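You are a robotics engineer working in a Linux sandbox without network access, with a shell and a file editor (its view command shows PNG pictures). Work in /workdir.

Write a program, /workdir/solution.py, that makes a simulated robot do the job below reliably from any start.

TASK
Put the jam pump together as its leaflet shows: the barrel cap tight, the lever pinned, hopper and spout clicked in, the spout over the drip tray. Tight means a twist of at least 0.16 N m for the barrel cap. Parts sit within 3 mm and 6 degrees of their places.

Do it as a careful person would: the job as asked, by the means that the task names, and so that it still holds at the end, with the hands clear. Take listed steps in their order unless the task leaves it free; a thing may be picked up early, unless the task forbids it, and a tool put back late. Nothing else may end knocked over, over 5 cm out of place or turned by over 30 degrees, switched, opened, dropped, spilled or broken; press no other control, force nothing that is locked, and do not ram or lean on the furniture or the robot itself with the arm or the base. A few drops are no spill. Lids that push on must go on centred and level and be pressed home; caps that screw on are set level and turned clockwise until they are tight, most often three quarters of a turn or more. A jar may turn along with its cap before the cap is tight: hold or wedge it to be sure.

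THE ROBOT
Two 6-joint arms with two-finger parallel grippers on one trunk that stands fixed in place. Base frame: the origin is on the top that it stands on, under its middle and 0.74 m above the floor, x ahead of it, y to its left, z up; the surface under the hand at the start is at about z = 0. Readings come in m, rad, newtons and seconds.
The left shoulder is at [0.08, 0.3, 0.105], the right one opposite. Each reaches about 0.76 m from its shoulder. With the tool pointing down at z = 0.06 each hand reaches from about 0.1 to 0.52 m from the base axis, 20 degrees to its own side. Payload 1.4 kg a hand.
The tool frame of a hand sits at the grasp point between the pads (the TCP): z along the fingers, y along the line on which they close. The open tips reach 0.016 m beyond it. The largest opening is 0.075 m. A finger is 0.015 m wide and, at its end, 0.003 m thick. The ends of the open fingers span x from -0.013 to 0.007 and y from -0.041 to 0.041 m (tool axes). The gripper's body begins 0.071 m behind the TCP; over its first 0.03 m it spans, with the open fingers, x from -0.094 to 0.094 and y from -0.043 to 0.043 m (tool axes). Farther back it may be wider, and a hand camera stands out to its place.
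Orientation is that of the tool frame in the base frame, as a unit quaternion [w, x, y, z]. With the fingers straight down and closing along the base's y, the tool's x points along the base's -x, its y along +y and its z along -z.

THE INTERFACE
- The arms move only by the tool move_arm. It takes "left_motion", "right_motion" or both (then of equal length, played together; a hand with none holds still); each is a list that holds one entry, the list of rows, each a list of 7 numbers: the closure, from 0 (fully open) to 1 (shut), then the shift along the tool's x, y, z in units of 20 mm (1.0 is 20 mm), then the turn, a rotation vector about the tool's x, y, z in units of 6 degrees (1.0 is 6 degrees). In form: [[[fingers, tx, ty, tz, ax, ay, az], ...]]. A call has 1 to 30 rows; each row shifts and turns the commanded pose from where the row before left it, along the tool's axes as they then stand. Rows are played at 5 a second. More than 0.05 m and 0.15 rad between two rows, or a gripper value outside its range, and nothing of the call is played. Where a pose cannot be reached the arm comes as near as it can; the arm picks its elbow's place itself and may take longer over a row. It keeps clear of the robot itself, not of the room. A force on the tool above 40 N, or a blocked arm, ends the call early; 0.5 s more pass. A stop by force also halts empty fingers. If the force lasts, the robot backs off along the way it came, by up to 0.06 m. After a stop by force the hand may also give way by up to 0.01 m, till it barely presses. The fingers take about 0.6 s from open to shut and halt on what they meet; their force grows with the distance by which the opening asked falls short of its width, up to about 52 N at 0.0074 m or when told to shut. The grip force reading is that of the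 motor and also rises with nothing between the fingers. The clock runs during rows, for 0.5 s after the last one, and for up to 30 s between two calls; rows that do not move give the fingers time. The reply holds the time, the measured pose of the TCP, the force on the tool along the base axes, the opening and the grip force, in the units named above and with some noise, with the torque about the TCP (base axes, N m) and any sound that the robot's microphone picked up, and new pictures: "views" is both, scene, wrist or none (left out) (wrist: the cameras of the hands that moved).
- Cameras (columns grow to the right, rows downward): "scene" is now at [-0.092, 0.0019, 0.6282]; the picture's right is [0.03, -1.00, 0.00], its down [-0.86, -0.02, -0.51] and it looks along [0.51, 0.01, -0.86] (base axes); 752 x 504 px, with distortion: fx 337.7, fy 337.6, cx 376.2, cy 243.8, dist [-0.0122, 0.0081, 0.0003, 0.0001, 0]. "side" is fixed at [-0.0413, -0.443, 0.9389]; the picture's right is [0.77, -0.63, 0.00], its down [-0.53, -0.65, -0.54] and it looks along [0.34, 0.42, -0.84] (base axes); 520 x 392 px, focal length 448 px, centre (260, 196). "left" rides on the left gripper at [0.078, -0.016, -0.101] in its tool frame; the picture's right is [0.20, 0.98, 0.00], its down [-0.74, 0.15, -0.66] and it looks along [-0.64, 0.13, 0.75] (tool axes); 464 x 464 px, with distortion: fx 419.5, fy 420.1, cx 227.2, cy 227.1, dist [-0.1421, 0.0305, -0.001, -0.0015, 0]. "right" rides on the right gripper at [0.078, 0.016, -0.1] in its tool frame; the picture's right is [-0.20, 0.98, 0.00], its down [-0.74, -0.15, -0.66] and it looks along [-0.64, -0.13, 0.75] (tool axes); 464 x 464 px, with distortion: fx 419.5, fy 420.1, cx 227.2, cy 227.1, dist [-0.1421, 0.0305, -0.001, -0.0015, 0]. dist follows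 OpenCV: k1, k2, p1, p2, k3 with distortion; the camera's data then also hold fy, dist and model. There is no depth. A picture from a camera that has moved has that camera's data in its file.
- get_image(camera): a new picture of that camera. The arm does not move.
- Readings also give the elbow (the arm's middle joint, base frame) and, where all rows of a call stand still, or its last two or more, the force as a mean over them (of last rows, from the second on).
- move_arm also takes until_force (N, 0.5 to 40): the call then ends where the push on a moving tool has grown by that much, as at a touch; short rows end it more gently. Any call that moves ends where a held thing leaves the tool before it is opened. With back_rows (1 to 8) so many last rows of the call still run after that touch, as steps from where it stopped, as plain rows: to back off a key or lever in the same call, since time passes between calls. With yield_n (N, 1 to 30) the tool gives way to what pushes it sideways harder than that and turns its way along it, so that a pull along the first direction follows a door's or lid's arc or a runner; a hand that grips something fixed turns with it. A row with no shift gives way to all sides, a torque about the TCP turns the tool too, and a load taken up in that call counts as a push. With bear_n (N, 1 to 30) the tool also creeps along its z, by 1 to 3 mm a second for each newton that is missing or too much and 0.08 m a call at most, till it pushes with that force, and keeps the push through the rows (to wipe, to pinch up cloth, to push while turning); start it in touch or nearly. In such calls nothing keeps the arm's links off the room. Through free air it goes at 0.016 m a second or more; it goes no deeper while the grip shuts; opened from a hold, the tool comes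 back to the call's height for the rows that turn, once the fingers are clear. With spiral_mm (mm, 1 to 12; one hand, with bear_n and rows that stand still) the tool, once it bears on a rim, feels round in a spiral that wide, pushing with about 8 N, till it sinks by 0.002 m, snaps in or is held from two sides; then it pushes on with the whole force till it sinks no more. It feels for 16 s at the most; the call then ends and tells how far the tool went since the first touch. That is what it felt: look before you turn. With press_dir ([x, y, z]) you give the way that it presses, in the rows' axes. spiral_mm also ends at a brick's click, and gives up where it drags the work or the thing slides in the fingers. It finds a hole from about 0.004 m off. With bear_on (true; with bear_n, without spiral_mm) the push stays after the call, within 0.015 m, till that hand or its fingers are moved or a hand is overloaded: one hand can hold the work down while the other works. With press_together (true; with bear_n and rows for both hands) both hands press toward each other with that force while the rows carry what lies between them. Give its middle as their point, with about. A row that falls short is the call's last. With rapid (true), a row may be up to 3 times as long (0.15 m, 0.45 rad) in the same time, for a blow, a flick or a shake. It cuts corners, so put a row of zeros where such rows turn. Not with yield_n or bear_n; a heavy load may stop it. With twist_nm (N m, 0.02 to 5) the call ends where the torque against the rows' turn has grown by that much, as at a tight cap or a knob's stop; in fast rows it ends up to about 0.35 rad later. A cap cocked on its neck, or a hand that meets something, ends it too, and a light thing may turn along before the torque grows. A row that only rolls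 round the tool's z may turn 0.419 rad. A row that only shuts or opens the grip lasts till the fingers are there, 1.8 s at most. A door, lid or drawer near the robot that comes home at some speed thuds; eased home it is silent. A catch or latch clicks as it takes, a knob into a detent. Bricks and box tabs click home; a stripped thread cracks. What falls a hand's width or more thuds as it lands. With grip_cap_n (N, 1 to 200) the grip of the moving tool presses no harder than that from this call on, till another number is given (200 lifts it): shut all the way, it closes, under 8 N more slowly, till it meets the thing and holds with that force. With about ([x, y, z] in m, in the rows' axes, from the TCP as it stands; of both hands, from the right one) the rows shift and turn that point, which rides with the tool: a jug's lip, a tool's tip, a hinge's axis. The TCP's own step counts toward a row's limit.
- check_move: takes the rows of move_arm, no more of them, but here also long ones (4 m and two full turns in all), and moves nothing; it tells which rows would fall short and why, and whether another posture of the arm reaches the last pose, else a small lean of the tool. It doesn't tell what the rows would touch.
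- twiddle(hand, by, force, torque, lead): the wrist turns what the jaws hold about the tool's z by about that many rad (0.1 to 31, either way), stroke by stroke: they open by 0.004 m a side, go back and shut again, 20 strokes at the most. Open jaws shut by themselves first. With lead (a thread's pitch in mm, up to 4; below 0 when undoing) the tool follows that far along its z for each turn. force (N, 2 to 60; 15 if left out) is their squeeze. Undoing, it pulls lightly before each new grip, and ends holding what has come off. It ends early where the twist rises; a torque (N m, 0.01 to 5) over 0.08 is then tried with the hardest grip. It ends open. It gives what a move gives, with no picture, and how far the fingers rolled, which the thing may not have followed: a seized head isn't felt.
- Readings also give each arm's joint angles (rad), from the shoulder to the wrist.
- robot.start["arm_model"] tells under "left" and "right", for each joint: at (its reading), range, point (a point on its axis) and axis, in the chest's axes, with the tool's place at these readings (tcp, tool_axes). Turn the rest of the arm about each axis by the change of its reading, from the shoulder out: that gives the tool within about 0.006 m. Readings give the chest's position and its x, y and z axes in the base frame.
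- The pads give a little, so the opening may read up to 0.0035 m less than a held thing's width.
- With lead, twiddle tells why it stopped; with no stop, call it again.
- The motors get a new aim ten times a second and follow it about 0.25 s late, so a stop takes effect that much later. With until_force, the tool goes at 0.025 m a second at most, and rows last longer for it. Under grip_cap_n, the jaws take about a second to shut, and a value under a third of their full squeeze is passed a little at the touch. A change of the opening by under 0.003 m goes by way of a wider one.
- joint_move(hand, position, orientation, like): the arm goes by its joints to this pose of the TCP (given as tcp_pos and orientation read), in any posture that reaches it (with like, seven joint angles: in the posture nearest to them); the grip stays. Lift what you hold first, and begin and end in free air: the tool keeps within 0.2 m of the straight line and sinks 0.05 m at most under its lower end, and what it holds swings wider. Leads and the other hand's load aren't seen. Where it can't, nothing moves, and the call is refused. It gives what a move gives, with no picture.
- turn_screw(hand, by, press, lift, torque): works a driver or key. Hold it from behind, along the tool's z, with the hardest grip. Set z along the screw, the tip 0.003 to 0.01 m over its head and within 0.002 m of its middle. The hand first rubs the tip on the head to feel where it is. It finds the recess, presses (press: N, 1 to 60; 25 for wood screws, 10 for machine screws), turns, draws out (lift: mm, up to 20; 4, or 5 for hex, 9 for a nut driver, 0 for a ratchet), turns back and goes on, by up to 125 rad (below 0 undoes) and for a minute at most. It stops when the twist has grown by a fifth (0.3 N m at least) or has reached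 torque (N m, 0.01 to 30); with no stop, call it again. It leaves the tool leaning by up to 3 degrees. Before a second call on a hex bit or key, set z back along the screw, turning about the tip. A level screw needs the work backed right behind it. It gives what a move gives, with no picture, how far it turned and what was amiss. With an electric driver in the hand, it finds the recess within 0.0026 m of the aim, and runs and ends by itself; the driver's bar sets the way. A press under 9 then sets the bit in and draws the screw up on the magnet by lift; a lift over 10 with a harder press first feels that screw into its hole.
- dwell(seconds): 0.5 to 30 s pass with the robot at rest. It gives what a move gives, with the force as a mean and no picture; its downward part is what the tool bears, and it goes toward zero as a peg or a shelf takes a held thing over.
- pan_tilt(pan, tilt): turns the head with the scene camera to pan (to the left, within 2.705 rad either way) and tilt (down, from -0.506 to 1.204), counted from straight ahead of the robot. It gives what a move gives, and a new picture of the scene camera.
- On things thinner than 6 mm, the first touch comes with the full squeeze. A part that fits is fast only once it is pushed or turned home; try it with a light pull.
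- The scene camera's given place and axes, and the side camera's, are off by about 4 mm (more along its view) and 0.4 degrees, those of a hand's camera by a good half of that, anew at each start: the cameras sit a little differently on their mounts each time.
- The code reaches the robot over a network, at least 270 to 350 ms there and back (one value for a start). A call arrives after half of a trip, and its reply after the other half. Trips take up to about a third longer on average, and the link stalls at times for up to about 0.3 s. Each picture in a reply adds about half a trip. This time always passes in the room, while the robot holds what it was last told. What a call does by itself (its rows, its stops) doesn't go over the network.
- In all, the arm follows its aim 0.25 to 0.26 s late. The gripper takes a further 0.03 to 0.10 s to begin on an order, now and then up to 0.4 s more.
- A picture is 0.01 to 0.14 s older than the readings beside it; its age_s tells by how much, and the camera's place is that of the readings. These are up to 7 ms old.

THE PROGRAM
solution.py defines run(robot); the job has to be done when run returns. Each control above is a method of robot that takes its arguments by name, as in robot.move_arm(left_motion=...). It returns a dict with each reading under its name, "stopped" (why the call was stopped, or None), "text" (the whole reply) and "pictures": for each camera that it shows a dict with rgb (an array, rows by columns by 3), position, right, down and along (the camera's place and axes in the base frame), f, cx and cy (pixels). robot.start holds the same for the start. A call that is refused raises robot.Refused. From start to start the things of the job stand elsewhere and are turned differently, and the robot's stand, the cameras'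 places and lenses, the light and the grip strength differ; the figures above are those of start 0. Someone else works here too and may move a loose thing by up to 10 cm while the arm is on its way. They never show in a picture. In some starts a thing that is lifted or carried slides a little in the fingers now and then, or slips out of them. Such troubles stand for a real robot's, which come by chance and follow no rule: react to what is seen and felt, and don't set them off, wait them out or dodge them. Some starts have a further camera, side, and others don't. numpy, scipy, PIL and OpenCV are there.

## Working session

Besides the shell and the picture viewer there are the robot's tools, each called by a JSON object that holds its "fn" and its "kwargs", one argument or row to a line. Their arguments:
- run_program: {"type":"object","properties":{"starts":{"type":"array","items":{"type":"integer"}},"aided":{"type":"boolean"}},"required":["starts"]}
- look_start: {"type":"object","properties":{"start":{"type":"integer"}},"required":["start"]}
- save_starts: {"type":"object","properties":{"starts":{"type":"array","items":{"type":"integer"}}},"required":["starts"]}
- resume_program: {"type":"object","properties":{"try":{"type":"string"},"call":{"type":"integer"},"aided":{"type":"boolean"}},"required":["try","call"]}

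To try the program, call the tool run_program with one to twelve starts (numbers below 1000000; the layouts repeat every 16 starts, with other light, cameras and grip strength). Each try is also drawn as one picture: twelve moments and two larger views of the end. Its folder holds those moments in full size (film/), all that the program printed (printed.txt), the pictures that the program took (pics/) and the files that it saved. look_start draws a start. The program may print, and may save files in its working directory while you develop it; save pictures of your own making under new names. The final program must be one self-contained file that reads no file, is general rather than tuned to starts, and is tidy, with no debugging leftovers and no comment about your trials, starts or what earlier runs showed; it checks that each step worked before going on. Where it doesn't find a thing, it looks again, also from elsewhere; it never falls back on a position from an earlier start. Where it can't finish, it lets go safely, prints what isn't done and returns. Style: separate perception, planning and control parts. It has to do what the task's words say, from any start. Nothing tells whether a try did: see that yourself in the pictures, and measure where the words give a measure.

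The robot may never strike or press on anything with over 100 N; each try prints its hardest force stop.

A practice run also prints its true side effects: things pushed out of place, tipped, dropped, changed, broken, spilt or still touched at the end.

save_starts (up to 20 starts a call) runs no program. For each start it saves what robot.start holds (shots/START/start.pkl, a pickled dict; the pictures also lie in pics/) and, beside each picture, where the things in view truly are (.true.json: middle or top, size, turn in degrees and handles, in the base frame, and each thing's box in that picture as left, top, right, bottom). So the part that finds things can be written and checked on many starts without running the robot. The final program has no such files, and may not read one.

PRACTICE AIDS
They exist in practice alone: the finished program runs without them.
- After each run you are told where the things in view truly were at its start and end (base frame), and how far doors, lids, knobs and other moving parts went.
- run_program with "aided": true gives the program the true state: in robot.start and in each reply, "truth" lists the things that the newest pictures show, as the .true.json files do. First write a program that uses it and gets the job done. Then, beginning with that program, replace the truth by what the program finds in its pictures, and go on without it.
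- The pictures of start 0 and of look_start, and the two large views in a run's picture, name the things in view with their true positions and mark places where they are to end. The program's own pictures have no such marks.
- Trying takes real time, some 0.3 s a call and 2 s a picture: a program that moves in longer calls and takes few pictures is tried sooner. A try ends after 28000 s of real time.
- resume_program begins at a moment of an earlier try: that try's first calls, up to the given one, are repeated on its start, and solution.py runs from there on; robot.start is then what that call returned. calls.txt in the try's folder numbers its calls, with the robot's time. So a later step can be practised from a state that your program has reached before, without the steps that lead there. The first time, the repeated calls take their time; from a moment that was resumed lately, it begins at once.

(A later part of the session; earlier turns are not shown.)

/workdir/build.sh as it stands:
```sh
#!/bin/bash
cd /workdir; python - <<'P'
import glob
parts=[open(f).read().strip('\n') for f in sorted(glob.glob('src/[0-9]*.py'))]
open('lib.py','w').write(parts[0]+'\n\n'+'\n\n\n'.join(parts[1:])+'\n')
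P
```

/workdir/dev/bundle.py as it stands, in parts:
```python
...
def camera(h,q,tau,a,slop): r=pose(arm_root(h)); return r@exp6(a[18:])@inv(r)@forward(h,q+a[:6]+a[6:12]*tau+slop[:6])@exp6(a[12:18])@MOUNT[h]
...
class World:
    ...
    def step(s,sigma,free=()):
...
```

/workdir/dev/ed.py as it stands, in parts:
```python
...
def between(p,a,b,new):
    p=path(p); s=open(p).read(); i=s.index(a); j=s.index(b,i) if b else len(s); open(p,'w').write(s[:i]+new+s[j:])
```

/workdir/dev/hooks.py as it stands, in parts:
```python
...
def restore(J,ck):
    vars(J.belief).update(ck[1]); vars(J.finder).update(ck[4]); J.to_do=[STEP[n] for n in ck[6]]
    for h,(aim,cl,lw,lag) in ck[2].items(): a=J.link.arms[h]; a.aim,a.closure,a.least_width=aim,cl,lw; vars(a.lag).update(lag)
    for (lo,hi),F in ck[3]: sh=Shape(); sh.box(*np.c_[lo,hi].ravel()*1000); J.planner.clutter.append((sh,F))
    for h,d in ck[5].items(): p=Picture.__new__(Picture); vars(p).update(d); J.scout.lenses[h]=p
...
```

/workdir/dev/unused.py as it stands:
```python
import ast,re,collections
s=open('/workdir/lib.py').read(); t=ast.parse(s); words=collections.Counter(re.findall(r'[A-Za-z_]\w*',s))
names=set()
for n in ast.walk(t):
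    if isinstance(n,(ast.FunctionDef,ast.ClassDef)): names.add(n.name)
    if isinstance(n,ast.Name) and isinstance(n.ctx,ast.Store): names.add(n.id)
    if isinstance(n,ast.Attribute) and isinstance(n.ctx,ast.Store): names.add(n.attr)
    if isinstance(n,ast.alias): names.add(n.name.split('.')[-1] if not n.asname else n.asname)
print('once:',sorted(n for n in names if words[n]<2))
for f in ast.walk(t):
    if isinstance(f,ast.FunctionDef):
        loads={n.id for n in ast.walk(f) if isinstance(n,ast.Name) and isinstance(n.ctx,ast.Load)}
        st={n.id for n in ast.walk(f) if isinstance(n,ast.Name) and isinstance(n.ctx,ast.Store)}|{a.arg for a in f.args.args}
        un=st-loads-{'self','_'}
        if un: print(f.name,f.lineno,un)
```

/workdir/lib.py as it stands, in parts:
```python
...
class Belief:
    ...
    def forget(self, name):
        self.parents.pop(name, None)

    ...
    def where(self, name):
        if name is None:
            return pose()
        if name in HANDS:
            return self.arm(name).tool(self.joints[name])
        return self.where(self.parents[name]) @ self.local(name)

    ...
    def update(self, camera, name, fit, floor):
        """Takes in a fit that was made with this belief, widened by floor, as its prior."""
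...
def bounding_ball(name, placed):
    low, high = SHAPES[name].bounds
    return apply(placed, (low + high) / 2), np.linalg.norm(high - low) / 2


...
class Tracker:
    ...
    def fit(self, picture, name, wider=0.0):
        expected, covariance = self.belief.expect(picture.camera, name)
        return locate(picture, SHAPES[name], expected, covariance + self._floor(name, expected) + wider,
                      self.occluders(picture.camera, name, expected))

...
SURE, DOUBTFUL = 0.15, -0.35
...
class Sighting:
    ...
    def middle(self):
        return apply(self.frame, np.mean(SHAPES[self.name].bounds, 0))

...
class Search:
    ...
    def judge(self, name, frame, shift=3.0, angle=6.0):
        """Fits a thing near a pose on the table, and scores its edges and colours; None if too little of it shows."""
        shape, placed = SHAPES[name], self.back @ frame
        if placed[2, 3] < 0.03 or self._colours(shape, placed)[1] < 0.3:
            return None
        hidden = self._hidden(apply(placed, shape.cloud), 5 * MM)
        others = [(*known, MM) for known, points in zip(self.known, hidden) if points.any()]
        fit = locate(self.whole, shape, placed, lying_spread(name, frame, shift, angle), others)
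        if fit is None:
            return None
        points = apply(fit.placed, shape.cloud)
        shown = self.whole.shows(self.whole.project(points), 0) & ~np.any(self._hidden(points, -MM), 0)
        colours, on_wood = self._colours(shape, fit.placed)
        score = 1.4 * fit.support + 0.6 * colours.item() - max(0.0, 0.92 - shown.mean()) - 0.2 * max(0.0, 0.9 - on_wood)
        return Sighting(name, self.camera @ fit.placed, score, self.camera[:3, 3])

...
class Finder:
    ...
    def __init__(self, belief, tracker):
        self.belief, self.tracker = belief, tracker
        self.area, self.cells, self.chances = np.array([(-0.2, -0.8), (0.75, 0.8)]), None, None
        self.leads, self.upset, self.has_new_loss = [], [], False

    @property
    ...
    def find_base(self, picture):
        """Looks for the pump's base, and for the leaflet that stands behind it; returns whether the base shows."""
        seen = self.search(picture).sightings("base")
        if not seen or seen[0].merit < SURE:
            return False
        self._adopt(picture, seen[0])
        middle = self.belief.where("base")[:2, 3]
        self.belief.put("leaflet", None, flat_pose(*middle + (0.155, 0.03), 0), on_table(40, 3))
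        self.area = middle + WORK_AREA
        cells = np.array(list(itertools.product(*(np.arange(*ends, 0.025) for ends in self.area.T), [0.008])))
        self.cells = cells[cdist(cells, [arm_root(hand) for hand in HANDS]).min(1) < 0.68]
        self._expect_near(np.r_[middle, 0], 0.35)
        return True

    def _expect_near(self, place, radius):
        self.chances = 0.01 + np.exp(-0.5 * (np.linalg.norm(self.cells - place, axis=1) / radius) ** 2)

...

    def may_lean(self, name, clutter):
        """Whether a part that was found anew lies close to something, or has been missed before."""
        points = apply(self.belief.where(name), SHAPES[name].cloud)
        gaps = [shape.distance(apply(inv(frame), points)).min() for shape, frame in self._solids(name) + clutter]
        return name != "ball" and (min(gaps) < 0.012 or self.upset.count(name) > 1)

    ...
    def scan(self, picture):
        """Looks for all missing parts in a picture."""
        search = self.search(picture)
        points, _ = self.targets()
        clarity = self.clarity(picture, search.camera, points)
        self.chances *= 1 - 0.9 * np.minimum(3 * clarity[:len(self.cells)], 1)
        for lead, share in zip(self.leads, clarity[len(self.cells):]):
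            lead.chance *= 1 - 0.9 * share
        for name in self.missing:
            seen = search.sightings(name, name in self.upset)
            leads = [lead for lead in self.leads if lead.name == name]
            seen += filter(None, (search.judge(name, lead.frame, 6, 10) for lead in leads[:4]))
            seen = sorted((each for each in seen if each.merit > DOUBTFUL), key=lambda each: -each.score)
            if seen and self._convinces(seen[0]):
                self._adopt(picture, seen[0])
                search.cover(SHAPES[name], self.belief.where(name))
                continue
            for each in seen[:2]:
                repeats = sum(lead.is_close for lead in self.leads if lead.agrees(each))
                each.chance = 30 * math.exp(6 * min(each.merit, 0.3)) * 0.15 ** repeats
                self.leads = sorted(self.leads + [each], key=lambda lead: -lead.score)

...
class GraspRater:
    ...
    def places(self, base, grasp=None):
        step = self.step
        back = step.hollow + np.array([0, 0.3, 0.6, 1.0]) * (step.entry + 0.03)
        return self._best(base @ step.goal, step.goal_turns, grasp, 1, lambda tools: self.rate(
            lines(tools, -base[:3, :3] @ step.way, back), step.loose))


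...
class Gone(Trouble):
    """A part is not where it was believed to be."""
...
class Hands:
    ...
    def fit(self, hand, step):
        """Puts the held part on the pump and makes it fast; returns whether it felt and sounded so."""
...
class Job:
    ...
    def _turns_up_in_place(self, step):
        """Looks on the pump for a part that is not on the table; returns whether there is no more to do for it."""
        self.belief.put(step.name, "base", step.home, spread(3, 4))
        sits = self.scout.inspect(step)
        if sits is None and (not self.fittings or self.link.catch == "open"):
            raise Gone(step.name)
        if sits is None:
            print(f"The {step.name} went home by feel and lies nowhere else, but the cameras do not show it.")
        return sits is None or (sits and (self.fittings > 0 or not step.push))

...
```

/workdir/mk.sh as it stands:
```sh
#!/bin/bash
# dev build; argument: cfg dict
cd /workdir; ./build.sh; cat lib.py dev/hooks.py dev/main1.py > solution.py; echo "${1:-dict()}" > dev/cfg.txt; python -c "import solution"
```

View /workdir/tmp/a.png

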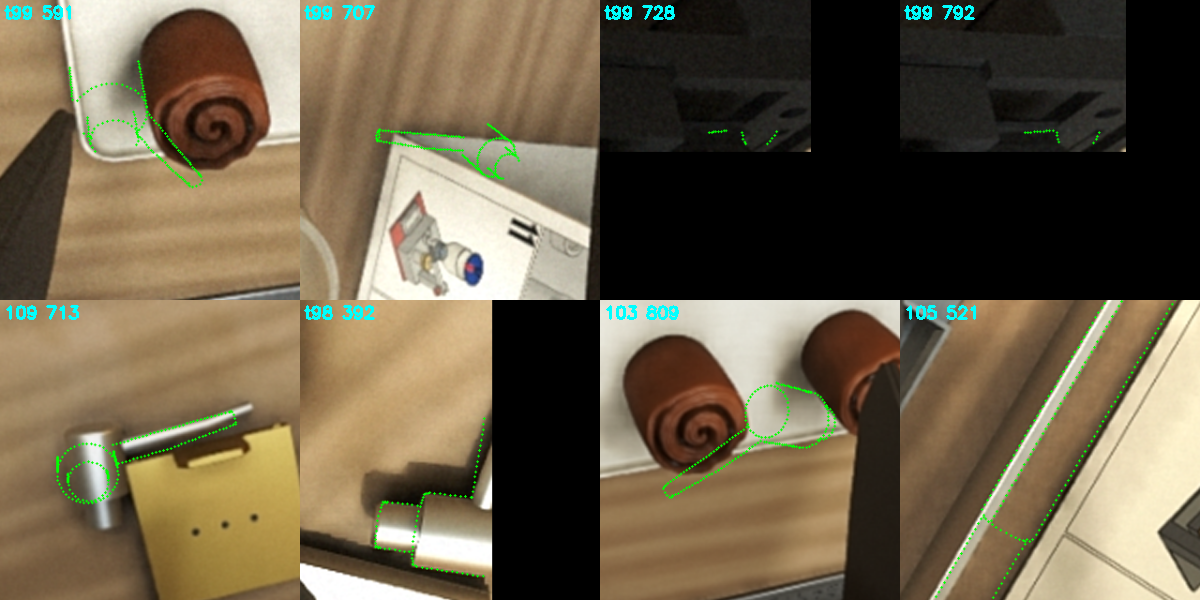

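```bash
cd /workdir; cat > tmp/e.py <<'E'
from dev.ed import *
sub('36_','''        self.leads, self.upset, self.has_new_loss = [], [], False
''','''        self.leads, self.has_new_loss = [], False
        self.upset = {}  # for each part that has gone astray, the places at which it was missed
''')
sub('36_','self._expect_near(np.r_[middle, 0], 0.35)','self._expect_near([middle], 0.35)')
between('36_','    def _expect_near','    def may_lean','''    def _expect_near(self, places, radius):
        self.chances = 0.01 + np.exp(-0.5 * (cdist(self.cells[:, :2], places).min(1) / radius) ** 2)

    def lose(self, name):
        """The part is no longer where it was believed to be; it may have fallen over."""
        if name in self.belief.parents:
            self.upset.setdefault(name, []).append(bounding_ball(name, self.belief.where(name))[0][:2])
            self.belief.forget(name)
            self._expect_near([place for each in self.missing for place in self.upset.get(each, ())], 0.1)
        self.leads, self.has_new_loss = [], True

''')
sub('36_','self.upset.count(name) > 1','len(self.upset.get(name, ())) > 1')
sub('36_','''            seen = sorted((each for each in seen if each.merit > DOUBTFUL)''','''            for each in seen if name in self.upset else ():
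                each.score -= np.clip(cdist([each.middle[:2]], self.upset[name]).min() - 0.15, 0, 0.15)
            seen = sorted((each for each in seen if each.merit > DOUBTFUL)''')
sub('36_','''        return Sighting(name, self.camera @ fit.placed, score, self.camera[:3, 3])''','''        return Sighting(name, self.camera @ fit.placed, score - 0.08 * (frame[2, 2] < -0.9), self.camera[:3, 3])''')
sub('dev/hooks.py',"vars(J.finder).update(ck[4]);","vars(J.finder).update(ck[4]); J.finder.upset=dict(J.finder.upset) if isinstance(J.finder.upset,dict) else {};")
E
./py tmp/e.py; ./build.sh; grep -n "upset" src/*.py | cut -c1-170; awk 'length>120' src/*.py; ./py dev/unused.py
```

```text
src/36_finding.py:212:    def sightings(self, name, upset=False):
src/36_finding.py:213:        """The likeliest poses of a thing in this picture, best first; an upset one may have toppled, or lean."""
src/36_finding.py:215:        for _, frame in self._guesses(name, [pose()] + (TOPPLED[name] if upset else [])):
src/36_finding.py:219:        return sorted(filter(None, map(self._propped, seen) if upset else seen), key=lambda each: -each.score)
src/36_finding.py:249:        self.upset = {}  # for each part that has gone astray, the places at which it was missed
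src/36_finding.py:287:            self.upset.setdefault(name, []).append(bounding_ball(name, self.belief.where(name))[0][:2])
src/36_finding.py:289:            self._expect_near([place for each in self.missing for place in self.upset.get(each, ())], 0.1)
src/36_finding.py:296:        return name != "ball" and (min(gaps) < 0.012 or len(self.upset.get(name, ())) > 1)
src/36_finding.py:305:        """One clear view is enough, or two fair ones from different places; an upset part needs a close one."""
src/36_finding.py:307:            return seen.merit > SURE and seen.name not in self.upset
src/36_finding.py:320:            seen = search.sightings(name, name in self.upset)
src/36_finding.py:323:            for each in seen if name in self.upset else ():
src/36_finding.py:324:                each.score -= np.clip(cdist([each.middle[:2]], self.upset[name]).min() - 0.15, 0, 0.15)
src/44_planner.py:120:    def wary_of(self, missing, upset):
src/44_planner.py:126:        for name in set(upset).intersection(missing):
src/60_job.py:346:        return self.planner.wary_of(self.finder.missing, self.finder.upset)
once: []
```

```bash
cd /workdir; cat > tmp/e.py <<'E'
from dev.ed import *
sub('36_','''        if name in self.belief.parents:
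            self.upset.setdefault(name, []).append(bounding''','''        places = self.upset.setdefault(name, [])
        if name in self.belief.parents:
            places.append(bounding''')
sub('36_','for each in seen if name in self.upset else ():','for each in seen if self.upset.get(name) else ():')
sub('60_','''self.link.catch == "open"):
            raise Gone(step.name)''','''self.link.catch == "open"):
            self.belief.forget(step.name)
            raise Gone(step.name)''')
E
./py tmp/e.py; ./build.sh; rm -rf src_023; cp -r src src_023; cat dev/cfg_022.txt; cat dev/sum.py
```

```text
{'drops': {96: ['cage', 'lever', 'hopper'], 97: ['tray', 'cap', 'spout'], 98: ['ball', 'pin', 'lid'], 99: ['piston', 'spout', 'lid'], 100: ['cap', 'hopper', 'lid'], 101: ['tray', 'lever', 'spout'], 102: ['ball', 'cap', 'hopper'], 103: ['cage', 'pin', 'spout'], 105: ['piston', 'lever', 'lid'], 106: ['pin', 'spout', 'hopper'], 108: ['cap', 'lid', 'hopper'], 109: ['ball', 'lever', 'spout']}, 'most': 1500}
"usage: sum.py prefix -> compact story of each try"
import sys,glob,re
for f in sorted(glob.glob('/workdir/runs/%s*/log.txt'%sys.argv[1])):
    print('==',f.split('/')[-2]); out=[]; pushes=0
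    for l in open(f):
        w=l.split()
        if len(w)<2: continue
        n,k=w[0],w[1]
        if k=='STEP': out.append('\n %s %s:'%(n,w[2]))
        elif k=='MOVE': out.append('%s%s%s%s'%(w[3],w[4][0],'' if 'STEP' in l or w[2] in out[[i for i,o in enumerate(out) if o.startswith('\n')][-1]] else '('+w[2]+')','/pinch' if 'PINCH' in l else '/meet' if 'MEET' in l else '' if 'False' in l else '/rest'))
        elif k=='push': out.append('.')
        elif k=='TROUBLE': out.append('[%s %s]'%(n,' '.join(w[2:])[:70]))
        elif k=='LOSE': out.append('<%s lose %s %s>'%(n,w[2],' '.join(re.findall(r"'(?:centre|tilt)': (\[.*?\]|\d+)",l))))
        elif k=='INSPECT': out.append(w[3]+' '+re.sub(r'\s+',' ',l.split(w[3],1)[1]).replace('TRUE off','T').strip())
        elif k=='TEXT' and 'snap' not in l: out.append('{%s %s}'%(n,' '.join(w[2:])[:50]))
        elif k=='sight' and w[4]=='YES' and 'err' in l and (int(w[7])>15): out.append('FALSE '+' '.join(w[:8]))
        elif k in('END','GUARD','Traceback'): out.append('\n %s %s %s'%(n,k,l.split('END')[-1].split(']')[0][:80] if k=='END' else ''))
    print(' '.join(out))
```

```bash
cd /workdir; ./mk.sh "dict(most=1500, drops={112:['tray','lever','spout'],113:['cage','lever','hopper'],114:['piston','pin','spout'],115:['tray','cap','spout'],116:['ball','lever','hopper'],117:['tray','lever','lid'],119:['cap','spout','hopper'],120:['cage','lever','spout'],122:['tray','pin','spout'],123:['piston','lever','hopper'],125:['pin','spout','lid'],126:['cap','lever','hopper']})"; cp dev/cfg.txt dev/cfg_023.txt
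```

```text
(no output)
```

{"fn": "run_program", "kwargs": {
  "starts": [112,113,114,115,116,117,119,120,122,123,125,126],
  "aided": true
}}

```text
start 112: the program ran to its end; ended at 1540 s after 722 calls; force stops 0; side effects: none; picture: runs/023_start112/film.png
truly, at the start (base frame, m): jam pump base middle [0.371, 0.003, 0.083], turned -85.0 degrees; drip tray middle [0.195, 0.117, 0.009], turned -170.0 degrees; valve ball middle [0.475, 0.181, 0.008], turned -167.0 degrees; valve cage middle [0.21, 0.344, 0.015], turned 125.0 degrees; pump piston middle [0.183, 0.005, 0.04], turned -113.0 degrees; pump lever middle [0.462, -0.309, 0.009], turned 100.0 degrees; hinge pin middle [0.274, -0.15, 0.01], turned -84.0 degrees; hopper lid middle [0.386, 0.327, 0.017], turned -109.0 degrees; barrel cap middle [0.253, -0.271, 0.009], turned 104.0 degrees; filling spout middle [0.123, 0.206, 0.021], turned -39.0 degrees; jam hopper middle [0.348, 0.186, 0.052], turned -81.0 degrees; sliding lid middle [0.364, 0.446, 0.014], turned -90.0 degrees; sliding lid middle [0.264, 0.446, 0.014], turned -90.0 degrees; sliding lid middle [0.364, 0.542, 0.014], turned -90.0 degrees; sliding lid middle [0.264, 0.542, 0.014], turned -90.0 degrees; leaflet middle [0.629, 0.02, 0.133], turned -90.0 degrees
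truly, at the end (base frame, m): jam pump base middle [0.371, 0.003, 0.083], turned -85.0 degrees; drip tray middle [0.306, 0.011, 0.02], turned -85.0 degrees; valve cage middle [0.42, 0.06, 0.093], turned 145.0 degrees; pump piston middle [0.38, -0.048, 0.1], turned -138.0 degrees; pump lever middle [0.385, -0.048, 0.149], turned -85.0 degrees; hinge pin middle [0.456, -0.051, 0.149], turned 10.0 degrees; hopper lid middle [0.42, 0.06, 0.192], turned -134.0 degrees; barrel cap middle [0.38, -0.048, 0.108], turned 169.0 degrees; filling spout middle [0.334, 0.014, 0.083], turned -84.0 degrees; jam hopper middle [0.42, 0.06, 0.13], turned -90.0 degrees
Trying again: the tray slipped out of the right hand.
Trying again: the lever slipped out of the right hand.
Trying again: the lever is not where it was.
Trying again: the lever slipped out of the right hand.
Trying again: the spout slipped out of the right hand.
The jam pump is put together.

start 113: the program ran to its end; ended at 2902 s after 996 calls; force stops 0; side effects: none; picture: runs/023_start113/film.png
truly, at the start (base frame, m): jam pump base middle [0.319, 0.053, 0.083], turned -84.0 degrees; drip tray middle [0.127, -0.05, 0.009], turned 101.0 degrees; valve ball middle [0.075, 0.047, 0.008], turned 90.0 degrees; valve cage middle [0.216, 0.415, 0.015], turned 14.0 degrees; pump piston middle [0.306, -0.161, 0.04], turned -83.0 degrees; pump lever middle [0.319, -0.263, 0.009], turned 59.0 degrees; hinge pin middle [0.206, -0.184, 0.01], turned -100.0 degrees; hopper lid middle [0.363, 0.381, 0.017], turned 173.0 degrees; barrel cap middle [0.382, -0.162, 0.009], turned 166.0 degrees; filling spout middle [0.289, 0.268, 0.021], turned -2.0 degrees; jam hopper middle [0.381, 0.231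, 0.052], turned -96.0 degrees; sliding lid middle [0.314, 0.496, 0.014], turned -90.0 degrees; sliding lid middle [0.214, 0.496, 0.014], turned -90.0 degrees; leaflet middle [0.565, 0.015, 0.133], turned -87.0 degrees; sliding lid middle [0.314, 0.592, 0.014], turned -90.0 degrees; sliding lid middle [0.214, 0.592, 0.014], turned -90.0 degrees
truly, at the end (base frame, m): jam pump base middle [0.319, 0.053, 0.083], turned -84.0 degrees; drip tray middle [0.255, 0.059, 0.02], turned 96.0 degrees; valve cage middle [0.367, 0.11, 0.093], turned -45.0 degrees; pump piston middle [0.329, 0.002, 0.1], turned -61.0 degrees; pump lever middle [0.334, 0.002, 0.149], turned -83.0 degrees; hinge pin middle [0.405, 0.001, 0.149], turned 20.0 degrees; hopper lid middle [0.363, 0.381, 0.017], turned 173.0 degrees; barrel cap middle [0.329, 0.002, 0.108], turned -157.0 degrees; filling spout middle [0.282, 0.062, 0.083], turned -83.0 degrees; jam hopper middle [0.444, 0.157, 0.055], turned -109.0 degrees
Trying again: the cage slipped out of the left hand.
Trying again: the cage slipped out of the left hand.
Trying again: the cage is not where it was.
Trying again: the lever slipped out of the right hand.
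Trying again: the hopper slipped out of the left hand.
Trying again: the hopper is not where it was.
Trying again: the hopper is not where it was.
Trying again: the hopper is not where it was.
Trying again: the hopper is not where it was.
Trying again: the hopper is not where it was.
Trying again: the hopper is not where it was.
Trying again: the hopper is not where it was.
Stopped, because the hopper is not where it was. Not done: hopper, lid.

start 114: the program ran to its end; ended at 1831 s after 867 calls; force stops 0; side effects: none; picture: runs/023_start114/film.png
truly, at the start (base frame, m): jam pump base middle [0.36, 0.02, 0.083], turned -90.0 degrees; drip tray middle [0.227, 0.309, 0.009], turned 31.0 degrees; valve ball middle [0.475, 0.222, 0.008], turned -146.0 degrees; valve cage middle [0.181, 0.059, 0.015], turned 73.0 degrees; pump piston middle [0.166, -0.144, 0.04], turned 157.0 degrees; pump lever middle [0.486, -0.075, 0.009], turned -176.0 degrees; hinge pin middle [0.213, -0.064, 0.01], turned -92.0 degrees; hopper lid middle [0.488, 0.321, 0.017], turned 58.0 degrees; barrel cap middle [0.331, -0.188, 0.009], turned 4.0 degrees; filling spout middle [0.433, -0.161, 0.021], turned 9.0 degrees; jam hopper middle [0.396, 0.189, 0.052], turned -86.0 degrees; sliding lid middle [0.364, 0.446, 0.014], turned -90.0 degrees; sliding lid middle [0.264, 0.446, 0.014], turned -90.0 degrees; sliding lid middle [0.364, 0.542, 0.014], turned -90.0 degrees; sliding lid middle [0.264, 0.542, 0.014], turned -90.0 degrees; leaflet middle [0.629, 0.02, 0.133], turned -90.0 degrees
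truly, at the end (base frame, m): jam pump base middle [0.36, 0.02, 0.083], turned -90.0 degrees; drip tray middle [0.296, 0.035, 0.02], turned -90.0 degrees; valve ball middle [0.415, 0.072, 0.068], turned 81.0 degrees; valve cage middle [0.414, 0.072, 0.093], turned 103.0 degrees; pump piston middle [0.365, -0.032, 0.1], turned 72.0 degrees; pump lever middle [0.37, -0.033, 0.149], turned -90.0 degrees; hinge pin middle [0.44, -0.042, 0.149], turned 177.0 degrees; hopper lid middle [0.414, 0.071, 0.192], turned 28.0 degrees; barrel cap middle [0.365, -0.032, 0.108], turned 34.0 degrees; filling spout middle [0.324, 0.034, 0.083], turned -89.0 degrees; jam hopper middle [0.414, 0.072, 0.13], turned -102.0 degrees
Trying again: the piston slipped out of the left hand.
Trying again: the pin slipped out of the right hand.
Trying again: the spout slipped out of the right hand.
Trying again: the left arm does not reach.
The jam pump is put together.

start 115: the program ran to its end; ended at 2319 s after 920 calls; force stops 0; side effects: none; picture: runs/023_start115/film.png
truly, at the start (base frame, m): jam pump base middle [0.366, 0.115, 0.083], turned -87.0 degrees; drip tray middle [0.105, 0.12, 0.009], turned 85.0 degrees; valve ball middle [0.188, 0.1, 0.008], turned 78.0 degrees; valve cage middle [0.227, 0.203, 0.015], turned 3.0 degrees; pump piston middle [0.181, -0.129, 0.04], turned -157.0 degrees; pump lever middle [0.428, -0.149, 0.009], turned -139.0 degrees; hinge pin middle [0.283, -0.064, 0.01], turned -86.0 degrees; hopper lid middle [0.368, 0.423, 0.017], turned 14.0 degrees; barrel cap middle [0.317, -0.246, 0.009], turned 104.0 degrees; filling spout middle [0.151, 0.292, 0.021], turned -35.0 degrees; jam hopper middle [0.433, 0.291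, 0.052], turned 161.0 degrees; leaflet middle [0.629, 0.12, 0.133], turned -90.0 degrees; sliding lid middle [0.264, 0.546, 0.014], turned -90.0 degrees; sliding lid middle [0.364, 0.642, 0.014], turned -90.0 degrees; sliding lid middle [0.264, 0.642, 0.014], turned -90.0 degrees
truly, at the end (base frame, m): jam pump base middle [0.366, 0.115, 0.083], turned -87.0 degrees; drip tray middle [0.303, 0.125, 0.02], turned 93.0 degrees; valve ball middle [0.417, 0.17, 0.068], turned 110.0 degrees; valve cage middle [0.417, 0.17, 0.093], turned -9.0 degrees; pump piston middle [0.373, 0.063, 0.1], turned -124.0 degrees; pump lever middle [0.377, 0.064, 0.149], turned -87.0 degrees; hinge pin middle [0.448, 0.058, 0.149], turned 16.0 degrees; hopper lid middle [0.368, 0.423, 0.017], turned 14.0 degrees; barrel cap middle [0.373, 0.064, 0.108], turned 132.0 degrees; filling spout middle [0.293, -0.048, 0.008], turned 72.0 degrees; jam hopper middle [0.433, 0.291, 0.052], turned 161.0 degrees
Trying again: the tray slipped out of the left hand.
Trying again: the cap slipped out of the right hand.
Trying again: the left arm does not reach.
Trying again: the left arm does not reach.
Trying again: the spout slipped out of the left hand.
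Trying again: the spout is not where it was.
Trying again: the spout is not where it was.
Trying again: the spout is not where it was.
Trying again: the spout is not where it was.
Trying again: the spout is not where it was.
Trying again: the spout is not where it was.
Trying again: the spout is not where it was.
Stopped, because the spout is not where it was. Not done: spout, hopper, lid.

start 116: the program ran to its end; ended at 1837 s after 496 calls; force stops 0; side effects: none; picture: runs/023_start116/film.png
truly, at the start (base frame, m): jam pump base middle [0.36, 0.02, 0.083], turned -90.0 degrees; drip tray middle [0.103, -0.054, 0.009], turned -92.0 degrees; valve ball middle [0.212, 0.084, 0.008], turned 40.0 degrees; valve cage middle [0.225, 0.342, 0.015], turned 75.0 degrees; pump piston middle [0.358, -0.135, 0.04], turned -102.0 degrees; pump lever middle [0.487, -0.081, 0.009], turned -1.0 degrees; hinge pin middle [0.195, -0.186, 0.01], turned -119.0 degrees; hopper lid middle [0.381, 0.331, 0.017], turned -164.0 degrees; barrel cap middle [0.38, -0.262, 0.009], turned 63.0 degrees; filling spout middle [0.15, 0.168, 0.021], turned 139.0 degrees; jam hopper middle [0.462, 0.187, 0.052], turned 171.0 degrees; sliding lid middle [0.364, 0.446, 0.014], turned -90.0 degrees; sliding lid middle [0.264, 0.446, 0.014], turned -90.0 degrees; sliding lid middle [0.364, 0.542, 0.014], turned -90.0 degrees; sliding lid middle [0.264, 0.542, 0.014], turned -90.0 degrees; leaflet middle [0.629, 0.02, 0.133], turned -90.0 degrees
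truly, at the end (base frame, m): jam pump base middle [0.36, 0.02, 0.083], turned -90.0 degrees; drip tray middle [0.298, 0.033, 0.02], turned -90.0 degrees; valve ball middle [0.028, 0.037, 0.008], turned 100.0 degrees; valve cage middle [0.225, 0.342, 0.015], turned 75.0 degrees; pump piston middle [0.358, -0.135, 0.04], turned -102.0 degrees; pump lever middle [0.487, -0.081, 0.009], turned -1.0 degrees; hinge pin middle [0.195, -0.186, 0.01], turned -119.0 degrees; hopper lid middle [0.381, 0.331, 0.017], turned -164.0 degrees; barrel cap middle [0.38, -0.262, 0.009], turned 63.0 degrees; filling spout middle [0.15, 0.168, 0.021], turned 139.0 degrees; jam hopper middle [0.462, 0.187, 0.052], turned 171.0 degrees
Trying again: the ball slipped out of the left hand.
Trying again: the ball is not where it was.
Trying again: the ball is not where it was.
Trying again: the ball is not where it was.
Trying again: the ball is not where it was.
Trying again: the ball is not where it was.
Trying again: the ball is not where it was.
Trying again: the ball is not where it was.
Stopped, because the ball is not where it was. Not done: ball, cage, piston, cap, lever, pin, spout, hopper, lid.

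start 117: the program ran to its end; ended at 1584 s after 778 calls; force stops 0; side effects: none; picture: runs/023_start117/film.png
truly, at the start (base frame, m): jam pump base middle [0.391, -0.074, 0.083], turned -99.0 degrees; drip tray middle [0.194, -0.133, 0.009], turned -123.0 degrees; valve ball middle [0.18, 0.213, 0.008], turned -154.0 degrees; valve cage middle [0.432, 0.319, 0.015], turned 171.0 degrees; pump piston middle [0.16, -0.033, 0.04], turned 21.0 degrees; pump lever middle [0.455, -0.319, 0.009], turned 13.0 degrees; hinge pin middle [0.253, -0.252, 0.01], turned -128.0 degrees; hopper lid middle [0.179, 0.114, 0.017], turned 113.0 degrees; barrel cap middle [0.373, -0.298, 0.009], turned 170.0 degrees; filling spout middle [0.528, 0.196, 0.021], turned 70.0 degrees; jam hopper middle [0.399, 0.155, 0.052], turned 93.0 degrees; sliding lid middle [0.364, 0.346, 0.014], turned -90.0 degrees; sliding lid middle [0.264, 0.346, 0.014], turned -90.0 degrees; sliding lid middle [0.364, 0.442, 0.014], turned -90.0 degrees; sliding lid middle [0.264, 0.442, 0.014], turned -90.0 degrees; leaflet middle [0.622, -0.095, 0.133], turned -90.0 degrees
truly, at the end (base frame, m): jam pump base middle [0.391, -0.074, 0.083], turned -99.0 degrees; drip tray middle [0.332, -0.051, 0.02], turned -99.0 degrees; valve ball middle [0.453, -0.031, 0.068], turned 173.0 degrees; valve cage middle [0.453, -0.031, 0.093], turned 116.0 degrees; pump piston middle [0.388, -0.126, 0.1], turned -33.0 degrees; pump lever middle [0.393, -0.127, 0.149], turned -98.0 degrees; hinge pin middle [0.461, -0.147, 0.149], turned -5.0 degrees; hopper lid middle [0.453, -0.032, 0.192], turned 67.0 degrees; barrel cap middle [0.388, -0.126, 0.108], turned -148.0 degrees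; filling spout middle [0.358, -0.055, 0.083], turned -99.0 degrees; jam hopper middle [0.453, -0.031, 0.13], turned 51.0 degrees; sliding lid middle [0.264, 0.346, 0.014], turned -90.0 degrees; sliding lid middle [0.364, 0.346, 0.014], turned -90.0 degrees
Trying again: the tray slipped out of the left hand.
Trying again: the cap is not where it was.
Trying again: the lever slipped out of the right hand.
Trying again: the lid slipped out of the right hand.
The jam pump is put together.

start 119: the program ran to its end; ended at 2450 s after 906 calls; force stops 0; side effects: none; picture: runs/023_start119/film.png
truly, at the start (base frame, m): jam pump base middle [0.36, 0.02, 0.083], turned -90.0 degrees; drip tray middle [0.18, 0.039, 0.009], turned 103.0 degrees; valve ball middle [0.369, 0.309, 0.008], turned 92.0 degrees; valve cage middle [0.493, 0.105, 0.015], turned -10.0 degrees; pump piston middle [0.119, -0.096, 0.04], turned -150.0 degrees; pump lever middle [0.419, -0.23, 0.009], turned -154.0 degrees; hinge pin middle [0.31, -0.201, 0.01], turned -80.0 degrees; hopper lid middle [0.179, 0.279, 0.017], turned -99.0 degrees; barrel cap middle [0.17, -0.219, 0.009], turned -39.0 degrees; filling spout middle [0.494, 0.225, 0.021], turned 173.0 degrees; jam hopper middle [0.415, 0.197, 0.052], turned -88.0 degrees; sliding lid middle [0.364, 0.446, 0.014], turned -90.0 degrees; sliding lid middle [0.264, 0.446, 0.014], turned -90.0 degrees; sliding lid middle [0.364, 0.542, 0.014], turned -90.0 degrees; sliding lid middle [0.264, 0.542, 0.014], turned -90.0 degrees; leaflet middle [0.628, 0.042, 0.133], turned -90.0 degrees
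truly, at the end (base frame, m): jam pump base middle [0.36, 0.02, 0.083], turned -90.0 degrees; drip tray middle [0.298, 0.033, 0.02], turned 90.0 degrees; valve cage middle [0.413, 0.072, 0.093], turned -25.0 degrees; pump piston middle [0.365, -0.032, 0.1], turned -104.0 degrees; pump lever middle [0.369, -0.033, 0.149], turned -89.0 degrees; hinge pin middle [0.44, -0.041, 0.149], turned 15.0 degrees; hopper lid middle [0.179, 0.279, 0.017], turned -99.0 degrees; barrel cap middle [0.365, -0.032, 0.108], turned 18.0 degrees; filling spout middle [0.324, 0.033, 0.083], turned -88.0 degrees; jam hopper middle [0.461, 0.161, 0.042], turned -121.0 degrees
Trying again: the cap slipped out of the left hand.
Trying again: the spout is not where it was.
Trying again: the hopper slipped out of the left hand.
Trying again: the spout slipped out of the left hand.
Trying again: there is no way to move the hopper.
Trying again: there is no way to move the hopper.
Trying again: there is no way to move the hopper.
Trying again: there is no way to move the hopper.
Trying again: there is no way to move the hopper.
Trying again: there is no way to move the hopper.
Trying again: there is no way to move the hopper.
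Trying again: there is no way to move the hopper.
Stopped, because there is no way to move the hopper. Not done: hopper, lid.

start 120: the program ran to its end; ended at 1713 s after 813 calls; force stops 0; side effects: none; picture: runs/023_start120/film.png
truly, at the start (base frame, m): jam pump base middle [0.329, -0.317, 0.083], turned -88.0 degrees; drip tray middle [0.171, -0.277, 0.009], turned -95.0 degrees; valve ball middle [0.166, 0.026, 0.008], turned 34.0 degrees; valve cage middle [0.146, -0.114, 0.015], turned -170.0 degrees; pump piston middle [0.275, -0.563, 0.04], turned -87.0 degrees; pump lever middle [0.611, -0.52, 0.009], turned 50.0 degrees; hinge pin middle [0.325, -0.555, 0.01], turned -86.0 degrees; hopper lid middle [0.318, 0.016, 0.017], turned -94.0 degrees; barrel cap middle [0.171, -0.475, 0.009], turned 39.0 degrees; filling spout middle [0.222, -0.072, 0.021], turned 18.0 degrees; jam hopper middle [0.339, -0.122, 0.052], turned -80.0 degrees; sliding lid middle [0.364, 0.242, 0.014], turned -90.0 degrees; sliding lid middle [0.264, 0.242, 0.014], turned -90.0 degrees; sliding lid middle [0.364, 0.146, 0.014], turned -90.0 degrees; leaflet middle [0.58, -0.216, 0.133], turned -89.0 degrees; frozen cocoa dough roll middle [0.245, 0.365, 0.024], turned 50.0 degrees
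truly, at the end (base frame, m): jam pump base middle [0.329, -0.317, 0.083], turned -88.0 degrees; drip tray middle [0.265, -0.306, 0.02], turned 93.0 degrees; valve ball middle [0.381, -0.263, 0.068], turned -40.0 degrees; valve cage middle [0.382, -0.263, 0.093], turned 163.0 degrees; pump piston middle [0.336, -0.369, 0.1], turned -55.0 degrees; pump lever middle [0.341, -0.37, 0.149], turned 93.0 degrees; hinge pin middle [0.411, -0.376, 0.149], turned 6.0 degrees; hopper lid middle [0.382, -0.263, 0.192], turned -136.0 degrees; barrel cap middle [0.336, -0.369, 0.108], turned 117.0 degrees; filling spout middle [0.293, -0.305, 0.083], turned -87.0 degrees; jam hopper middle [0.381, -0.263, 0.13], turned -91.0 degrees; frozen cocoa dough roll middle [0.245, 0.365, 0.024], turned 50.0 degrees; sliding lid middle [0.364, 0.242, 0.014], turned -90.0 degrees; sliding lid middle [0.264, 0.242, 0.014], turned -90.0 degrees; frozen cocoa dough roll middle [0.245, 0.435, 0.024], turned -20.0 degrees; sliding lid middle [0.364, 0.146, 0.014], turned -90.0 degrees
Trying again: the cage slipped out of the right hand.
Trying again: the lever slipped out of the right hand.
Trying again: the spout slipped out of the right hand.
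The jam pump is put together.

start 122: the program ran to its end; ended at 1494 s after 719 calls; force stops 0; side effects: none; picture: runs/023_start122/film.png
truly, at the start (base frame, m): jam pump base middle [0.356, 0.008, 0.083], turned -86.0 degrees; drip tray middle [0.143, 0.054, 0.009], turned -124.0 degrees; valve ball middle [0.426, 0.283, 0.008], turned 128.0 degrees; valve cage middle [0.177, 0.315, 0.015], turned -62.0 degrees; pump piston middle [0.44, -0.136, 0.04], turned -145.0 degrees; pump lever middle [0.492, -0.274, 0.009], turned 14.0 degrees; hinge pin middle [0.352, -0.19, 0.01], turned -84.0 degrees; hopper lid middle [0.331, 0.322, 0.017], turned -96.0 degrees; barrel cap middle [0.19, -0.097, 0.009], turned 35.0 degrees; filling spout middle [0.192, 0.226, 0.021], turned 169.0 degrees; jam hopper middle [0.403, 0.18, 0.052], turned -88.0 degrees; sliding lid middle [0.364, 0.446, 0.014], turned -90.0 degrees; sliding lid middle [0.264, 0.446, 0.014], turned -90.0 degrees; sliding lid middle [0.364, 0.542, 0.014], turned -90.0 degrees; sliding lid middle [0.264, 0.542, 0.014], turned -90.0 degrees; leaflet middle [0.588, 0.039, 0.133], turned -87.0 degrees
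truly, at the end (base frame, m): jam pump base middle [0.356, 0.008, 0.083], turned -86.0 degrees; drip tray middle [0.292, 0.017, 0.02], turned -86.0 degrees; valve ball middle [0.406, 0.063, 0.068], turned -63.0 degrees; valve cage middle [0.406, 0.064, 0.093], turned -133.0 degrees; pump piston middle [0.364, -0.044, 0.1], turned -141.0 degrees; pump lever middle [0.369, -0.045, 0.149], turned -85.0 degrees; hinge pin middle [0.44, -0.048, 0.149], turned 18.0 degrees; hopper lid middle [0.407, 0.063, 0.192], turned -138.0 degrees; barrel cap middle [0.364, -0.044, 0.108], turned 23.0 degrees; filling spout middle [0.319, 0.018, 0.083], turned -84.0 degrees; jam hopper middle [0.406, 0.063, 0.13], turned -99.0 degrees
Trying again: the tray is not where it was.
Trying again: the tray slipped out of the left hand.
Trying again: the spout slipped out of the left hand.
The jam pump is put together.

start 123: the program ran to its end; ended at 1732 s after 804 calls; force stops 0; side effects: none; picture: runs/023_start123/film.png
truly, at the start (base frame, m): jam pump base middle [0.354, -0.179, 0.083], turned -86.0 degrees; drip tray middle [0.155, -0.37, 0.009], turned 99.0 degrees; valve ball middle [0.486, -0.005, 0.008], turned 91.0 degrees; valve cage middle [0.107, 0.002, 0.015], turned 5.0 degrees; pump piston middle [0.226, -0.451, 0.04], turned -12.0 degrees; pump lever middle [0.409, -0.424, 0.009], turned 6.0 degrees; hinge pin middle [0.228, -0.359, 0.01], turned -102.0 degrees; hopper lid middle [0.387, 0.123, 0.017], turned -93.0 degrees; barrel cap middle [0.349, -0.393, 0.009], turned 86.0 degrees; filling spout middle [0.177, -0.124, 0.021], turned 153.0 degrees; jam hopper middle [0.395, -0.003, 0.052], turned -85.0 degrees; sliding lid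 middle [0.364, 0.342, 0.014], turned -90.0 degrees; sliding lid middle [0.364, 0.246, 0.014], turned -90.0 degrees; sliding lid middle [0.264, 0.342, 0.014], turned -90.0 degrees; sliding lid middle [0.264, 0.246, 0.014], turned -90.0 degrees; leaflet middle [0.612, -0.182, 0.133], turned -90.0 degrees
truly, at the end (base frame, m): jam pump base middle [0.354, -0.179, 0.083], turned -86.0 degrees; drip tray middle [0.291, -0.17, 0.02], turned -86.0 degrees; valve ball middle [0.405, -0.124, 0.068], turned -91.0 degrees; valve cage middle [0.404, -0.124, 0.093], turned -53.0 degrees; pump piston middle [0.363, -0.231, 0.1], turned 15.0 degrees; pump lever middle [0.367, -0.228, 0.149], turned -89.0 degrees; hinge pin middle [0.438, -0.235, 0.149], turned 8.0 degrees; hopper lid middle [0.405, -0.124, 0.192], turned -149.0 degrees; barrel cap middle [0.362, -0.231, 0.108], turned 120.0 degrees; filling spout middle [0.317, -0.167, 0.083], turned -87.0 degrees; jam hopper middle [0.405, -0.124, 0.13], turned -124.0 degrees; sliding lid middle [0.264, 0.342, 0.014], turned -90.0 degrees; sliding lid middle [0.364, 0.342, 0.014], turned -90.0 degrees; sliding lid middle [0.264, 0.246, 0.014], turned -90.0 degrees; sliding lid middle [0.364, 0.246, 0.014], turned -90.0 degrees; frozen cocoa dough roll middle [0.245, 0.465, 0.024], turned 50.0 degrees
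Trying again: the piston slipped out of the right hand.
Trying again: the lever slipped out of the right hand.
Trying again: the hopper slipped out of the right hand.
The jam pump is put together.

start 125: the program ran to its end; ended at 253 s after 63 calls; force stops 0; side effects: none; picture: runs/023_start125/film.png
truly, at the start (base frame, m): jam pump base middle [0.25, 0.161, 0.083], turned -94.0 degrees; drip tray middle [-0.046, 0.234, 0.009], turned -16.0 degrees; valve ball middle [0.281, 0.426, 0.008], turned 5.0 degrees; valve cage middle [0.098, 0.46, 0.015], turned 5.0 degrees; pump piston middle [0.33, -0.019, 0.04], turned 151.0 degrees; pump lever middle [-0.084, 0.069, 0.009], turned -9.0 degrees; hinge pin middle [0.092, 0.086, 0.01], turned -67.0 degrees; hopper lid middle [0.374, 0.486, 0.017], turned -46.0 degrees; barrel cap middle [0.243, -0.046, 0.009], turned -133.0 degrees; filling spout middle [-0.045, 0.483, 0.021], turned 1.0 degrees; jam hopper middle [0.225, 0.332, 0.052], turned -93.0 degrees; leaflet middle [0.479, 0.17, 0.133], turned -90.0 degrees; sliding lid middle [0.214, 0.596, 0.014], turned -90.0 degrees; sliding lid middle [0.114, 0.596, 0.014], turned -90.0 degrees; sliding lid middle [0.214, 0.692, 0.014], turned -90.0 degrees
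truly, at the end (base frame, m): jam pump base middle [0.25, 0.161, 0.083], turned -94.0 degrees; drip tray middle [-0.046, 0.234, 0.009], turned -16.0 degrees; valve ball middle [0.281, 0.426, 0.008], turned 5.0 degrees; valve cage middle [0.098, 0.46, 0.015], turned 5.0 degrees; pump piston middle [0.33, -0.019, 0.04], turned 151.0 degrees; pump lever middle [-0.084, 0.069, 0.009], turned -9.0 degrees; hinge pin middle [0.092, 0.086, 0.01], turned -67.0 degrees; hopper lid middle [0.374, 0.486, 0.017], turned -46.0 degrees; barrel cap middle [0.243, -0.046, 0.009], turned -133.0 degrees; filling spout middle [-0.045, 0.483, 0.021], turned 1.0 degrees; jam hopper middle [0.225, 0.332, 0.052], turned -93.0 degrees; leaflet middle [0.479, 0.17, 0.133], turned -90.0 degrees
Trying again: the right arm finds no free way.
Trying again: the right arm finds no free way.
Trying again: the right arm finds no free way.
Trying again: the right arm finds no free way.
Trying again: the right arm finds no free way.
Trying again: the right arm finds no free way.
Trying again: the right arm finds no free way.
Trying again: the right arm finds no free way.
Stopped, because the right arm finds no free way. Not done: tray, ball, cage, piston, cap, lever, pin, spout, hopper, lid.

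start 126: the program ran to its end; ended at 2353 s after 949 calls; force stops 0; side effects: none; picture: runs/023_start126/film.png
truly, at the start (base frame, m): jam pump base middle [0.351, 0.024, 0.083], turned -83.0 degrees; drip tray middle [0.138, -0.083, 0.009], turned -66.0 degrees; valve ball middle [0.349, 0.389, 0.008], turned 81.0 degrees; valve cage middle [0.536, 0.297, 0.015], turned 19.0 degrees; pump piston middle [0.363, -0.127, 0.04], turned 170.0 degrees; pump lever middle [0.489, 0.007, 0.009], turned -180.0 degrees; hinge pin middle [0.331, -0.217, 0.01], turned -75.0 degrees; hopper lid middle [0.127, 0.119, 0.017], turned 115.0 degrees; barrel cap middle [0.424, -0.301, 0.009], turned 53.0 degrees; filling spout middle [0.232, 0.256, 0.021], turned -73.0 degrees; jam hopper middle [0.393, 0.219, 0.052], turned 179.0 degrees; sliding lid middle [0.264, 0.446, 0.014], turned -90.0 degrees; sliding lid middle [0.364, 0.446, 0.014], turned -90.0 degrees; sliding lid middle [0.264, 0.542, 0.014], turned -90.0 degrees; sliding lid middle [0.364, 0.542, 0.014], turned -90.0 degrees; leaflet middle [0.614, 0.009, 0.133], turned -90.0 degrees
truly, at the end (base frame, m): jam pump base middle [0.351, 0.025, 0.083], turned -83.0 degrees; drip tray middle [0.288, 0.03, 0.02], turned -83.0 degrees; valve ball middle [0.398, 0.083, 0.068], turned -163.0 degrees; valve cage middle [0.398, 0.082, 0.093], turned -4.0 degrees; pump piston middle [0.362, -0.027, 0.1], turned 177.0 degrees; pump lever middle [0.367, -0.026, 0.149], turned 97.0 degrees; hinge pin middle [0.437, -0.027, 0.149], turned 13.0 degrees; hopper lid middle [0.127, 0.119, 0.017], turned 115.0 degrees; barrel cap middle [0.362, -0.027, 0.108], turned 80.0 degrees; filling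 spout middle [0.314, 0.034, 0.083], turned -82.0 degrees; jam hopper middle [0.473, 0.202, 0.042], turned 144.0 degrees; sliding lid middle [0.264, 0.446, 0.014], turned -90.0 degrees; sliding lid middle [0.364, 0.448, 0.014], turned -91.0 degrees
Trying again: the cap slipped out of the right hand.
Trying again: the cap is not where it was.
Trying again: the lever slipped out of the left hand.
Trying again: the lever is not where it was.
Trying again: the lever is not where it was.
Trying again: the hopper slipped out of the left hand.
Trying again: the hopper is not where it was.
Trying again: the hopper is not where it was.
Trying again: the hopper is not where it was.
Trying again: the hopper is not where it was.
Trying again: the hopper is not where it was.
Trying again: the hopper is not where it was.
Trying again: the hopper is not where it was.
Stopped, because the hopper is not where it was. Not done: hopper, lid.
```

```bash
cd /workdir; grep -v "fit \|settle\|misses" runs/023_start125/log.txt | tail -32 | cut -c1-220; grep -c . runs/023_start125/log.txt; grep -n "MOVE tray" runs/02[0-2]_start{77,109}/log.txt 2>/dev/null | cut -c1-200
```

```text
  54     route left 1 0.0s
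  55     route right 1 0.0s
  57   scan right camera missing ['spout', 'ball'] 2.3s
  57   focus [-116.   -37.9    8. ]
  57     route right None 5.4s
  57     route right None 6.6s
  57     route right 5 3.1s
  63   scan right camera missing ['spout', 'ball'] 0.2s
  63   focus [409.  337.1   8. ]
  63     route right None 4.9s
  63 TROUBLE the right arm finds no free way
  63     route right None 7.2s
  63 TROUBLE the right arm finds no free way
  63     route right None 4.2s
  63 TROUBLE the right arm finds no free way
  63     route right None 3.6s
  63 TROUBLE the right arm finds no free way
  63     route right None 4.3s
  63 TROUBLE the right arm finds no free way
  63     route right None 4.2s
  63 TROUBLE the right arm finds no free way
  63     route right None 4.6s
  63 TROUBLE the right arm finds no free way
  63     route right None 5.8s
  63 TROUBLE the right arm finds no free way
  63     route right None 4.0s
  63 TROUBLE the right arm finds no free way
  63     route right None 3.0s
  63 TROUBLE the right arm finds no free way
  63     route right None 3.5s
  63 TROUBLE the right arm finds no free way
  63 END ['tray', 'ball', 'cage', 'piston', 'cap', 'lever', 'pin', 'spout', 'hopper', 'lid'] ['TRUE off [-237.1   39.1  -10.2] tilt 0 yaw 78', 'TRUE off [-41.9 214.2 -60. ] tilt 0', 'TRUE off [-226.8  235.4  -77.5] tilt 
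134
runs/020_start77/log.txt:124:  60   MOVE tray 1.26 left ('164/15', array([25.6,  3. , 22.3])) (array([130., -20.]), 30)  2.1s
runs/020_start77/log.txt:155:  93   MOVE tray 1.14 right ('120/35', array([25.6,  7.8, 22.1])) False  0.2s
runs/022_start109/log.txt:110:  50   MOVE tray 1.26 left ('-106/-10', array([-1.9, 47.6, 22. ])) (array([130., -20.]), 30)  4.7s
runs/022_start109/log.txt:137:  83   MOVE tray 1.14 right ('120/35', array([25.6,  7.8, 22.1])) False  0.2s
runs/022_start109/log.txt:195:  99   MOVE tray 1.07 left ('-149/30', array([ 6.6, 47.6, 22.4])) False  0.2s
```

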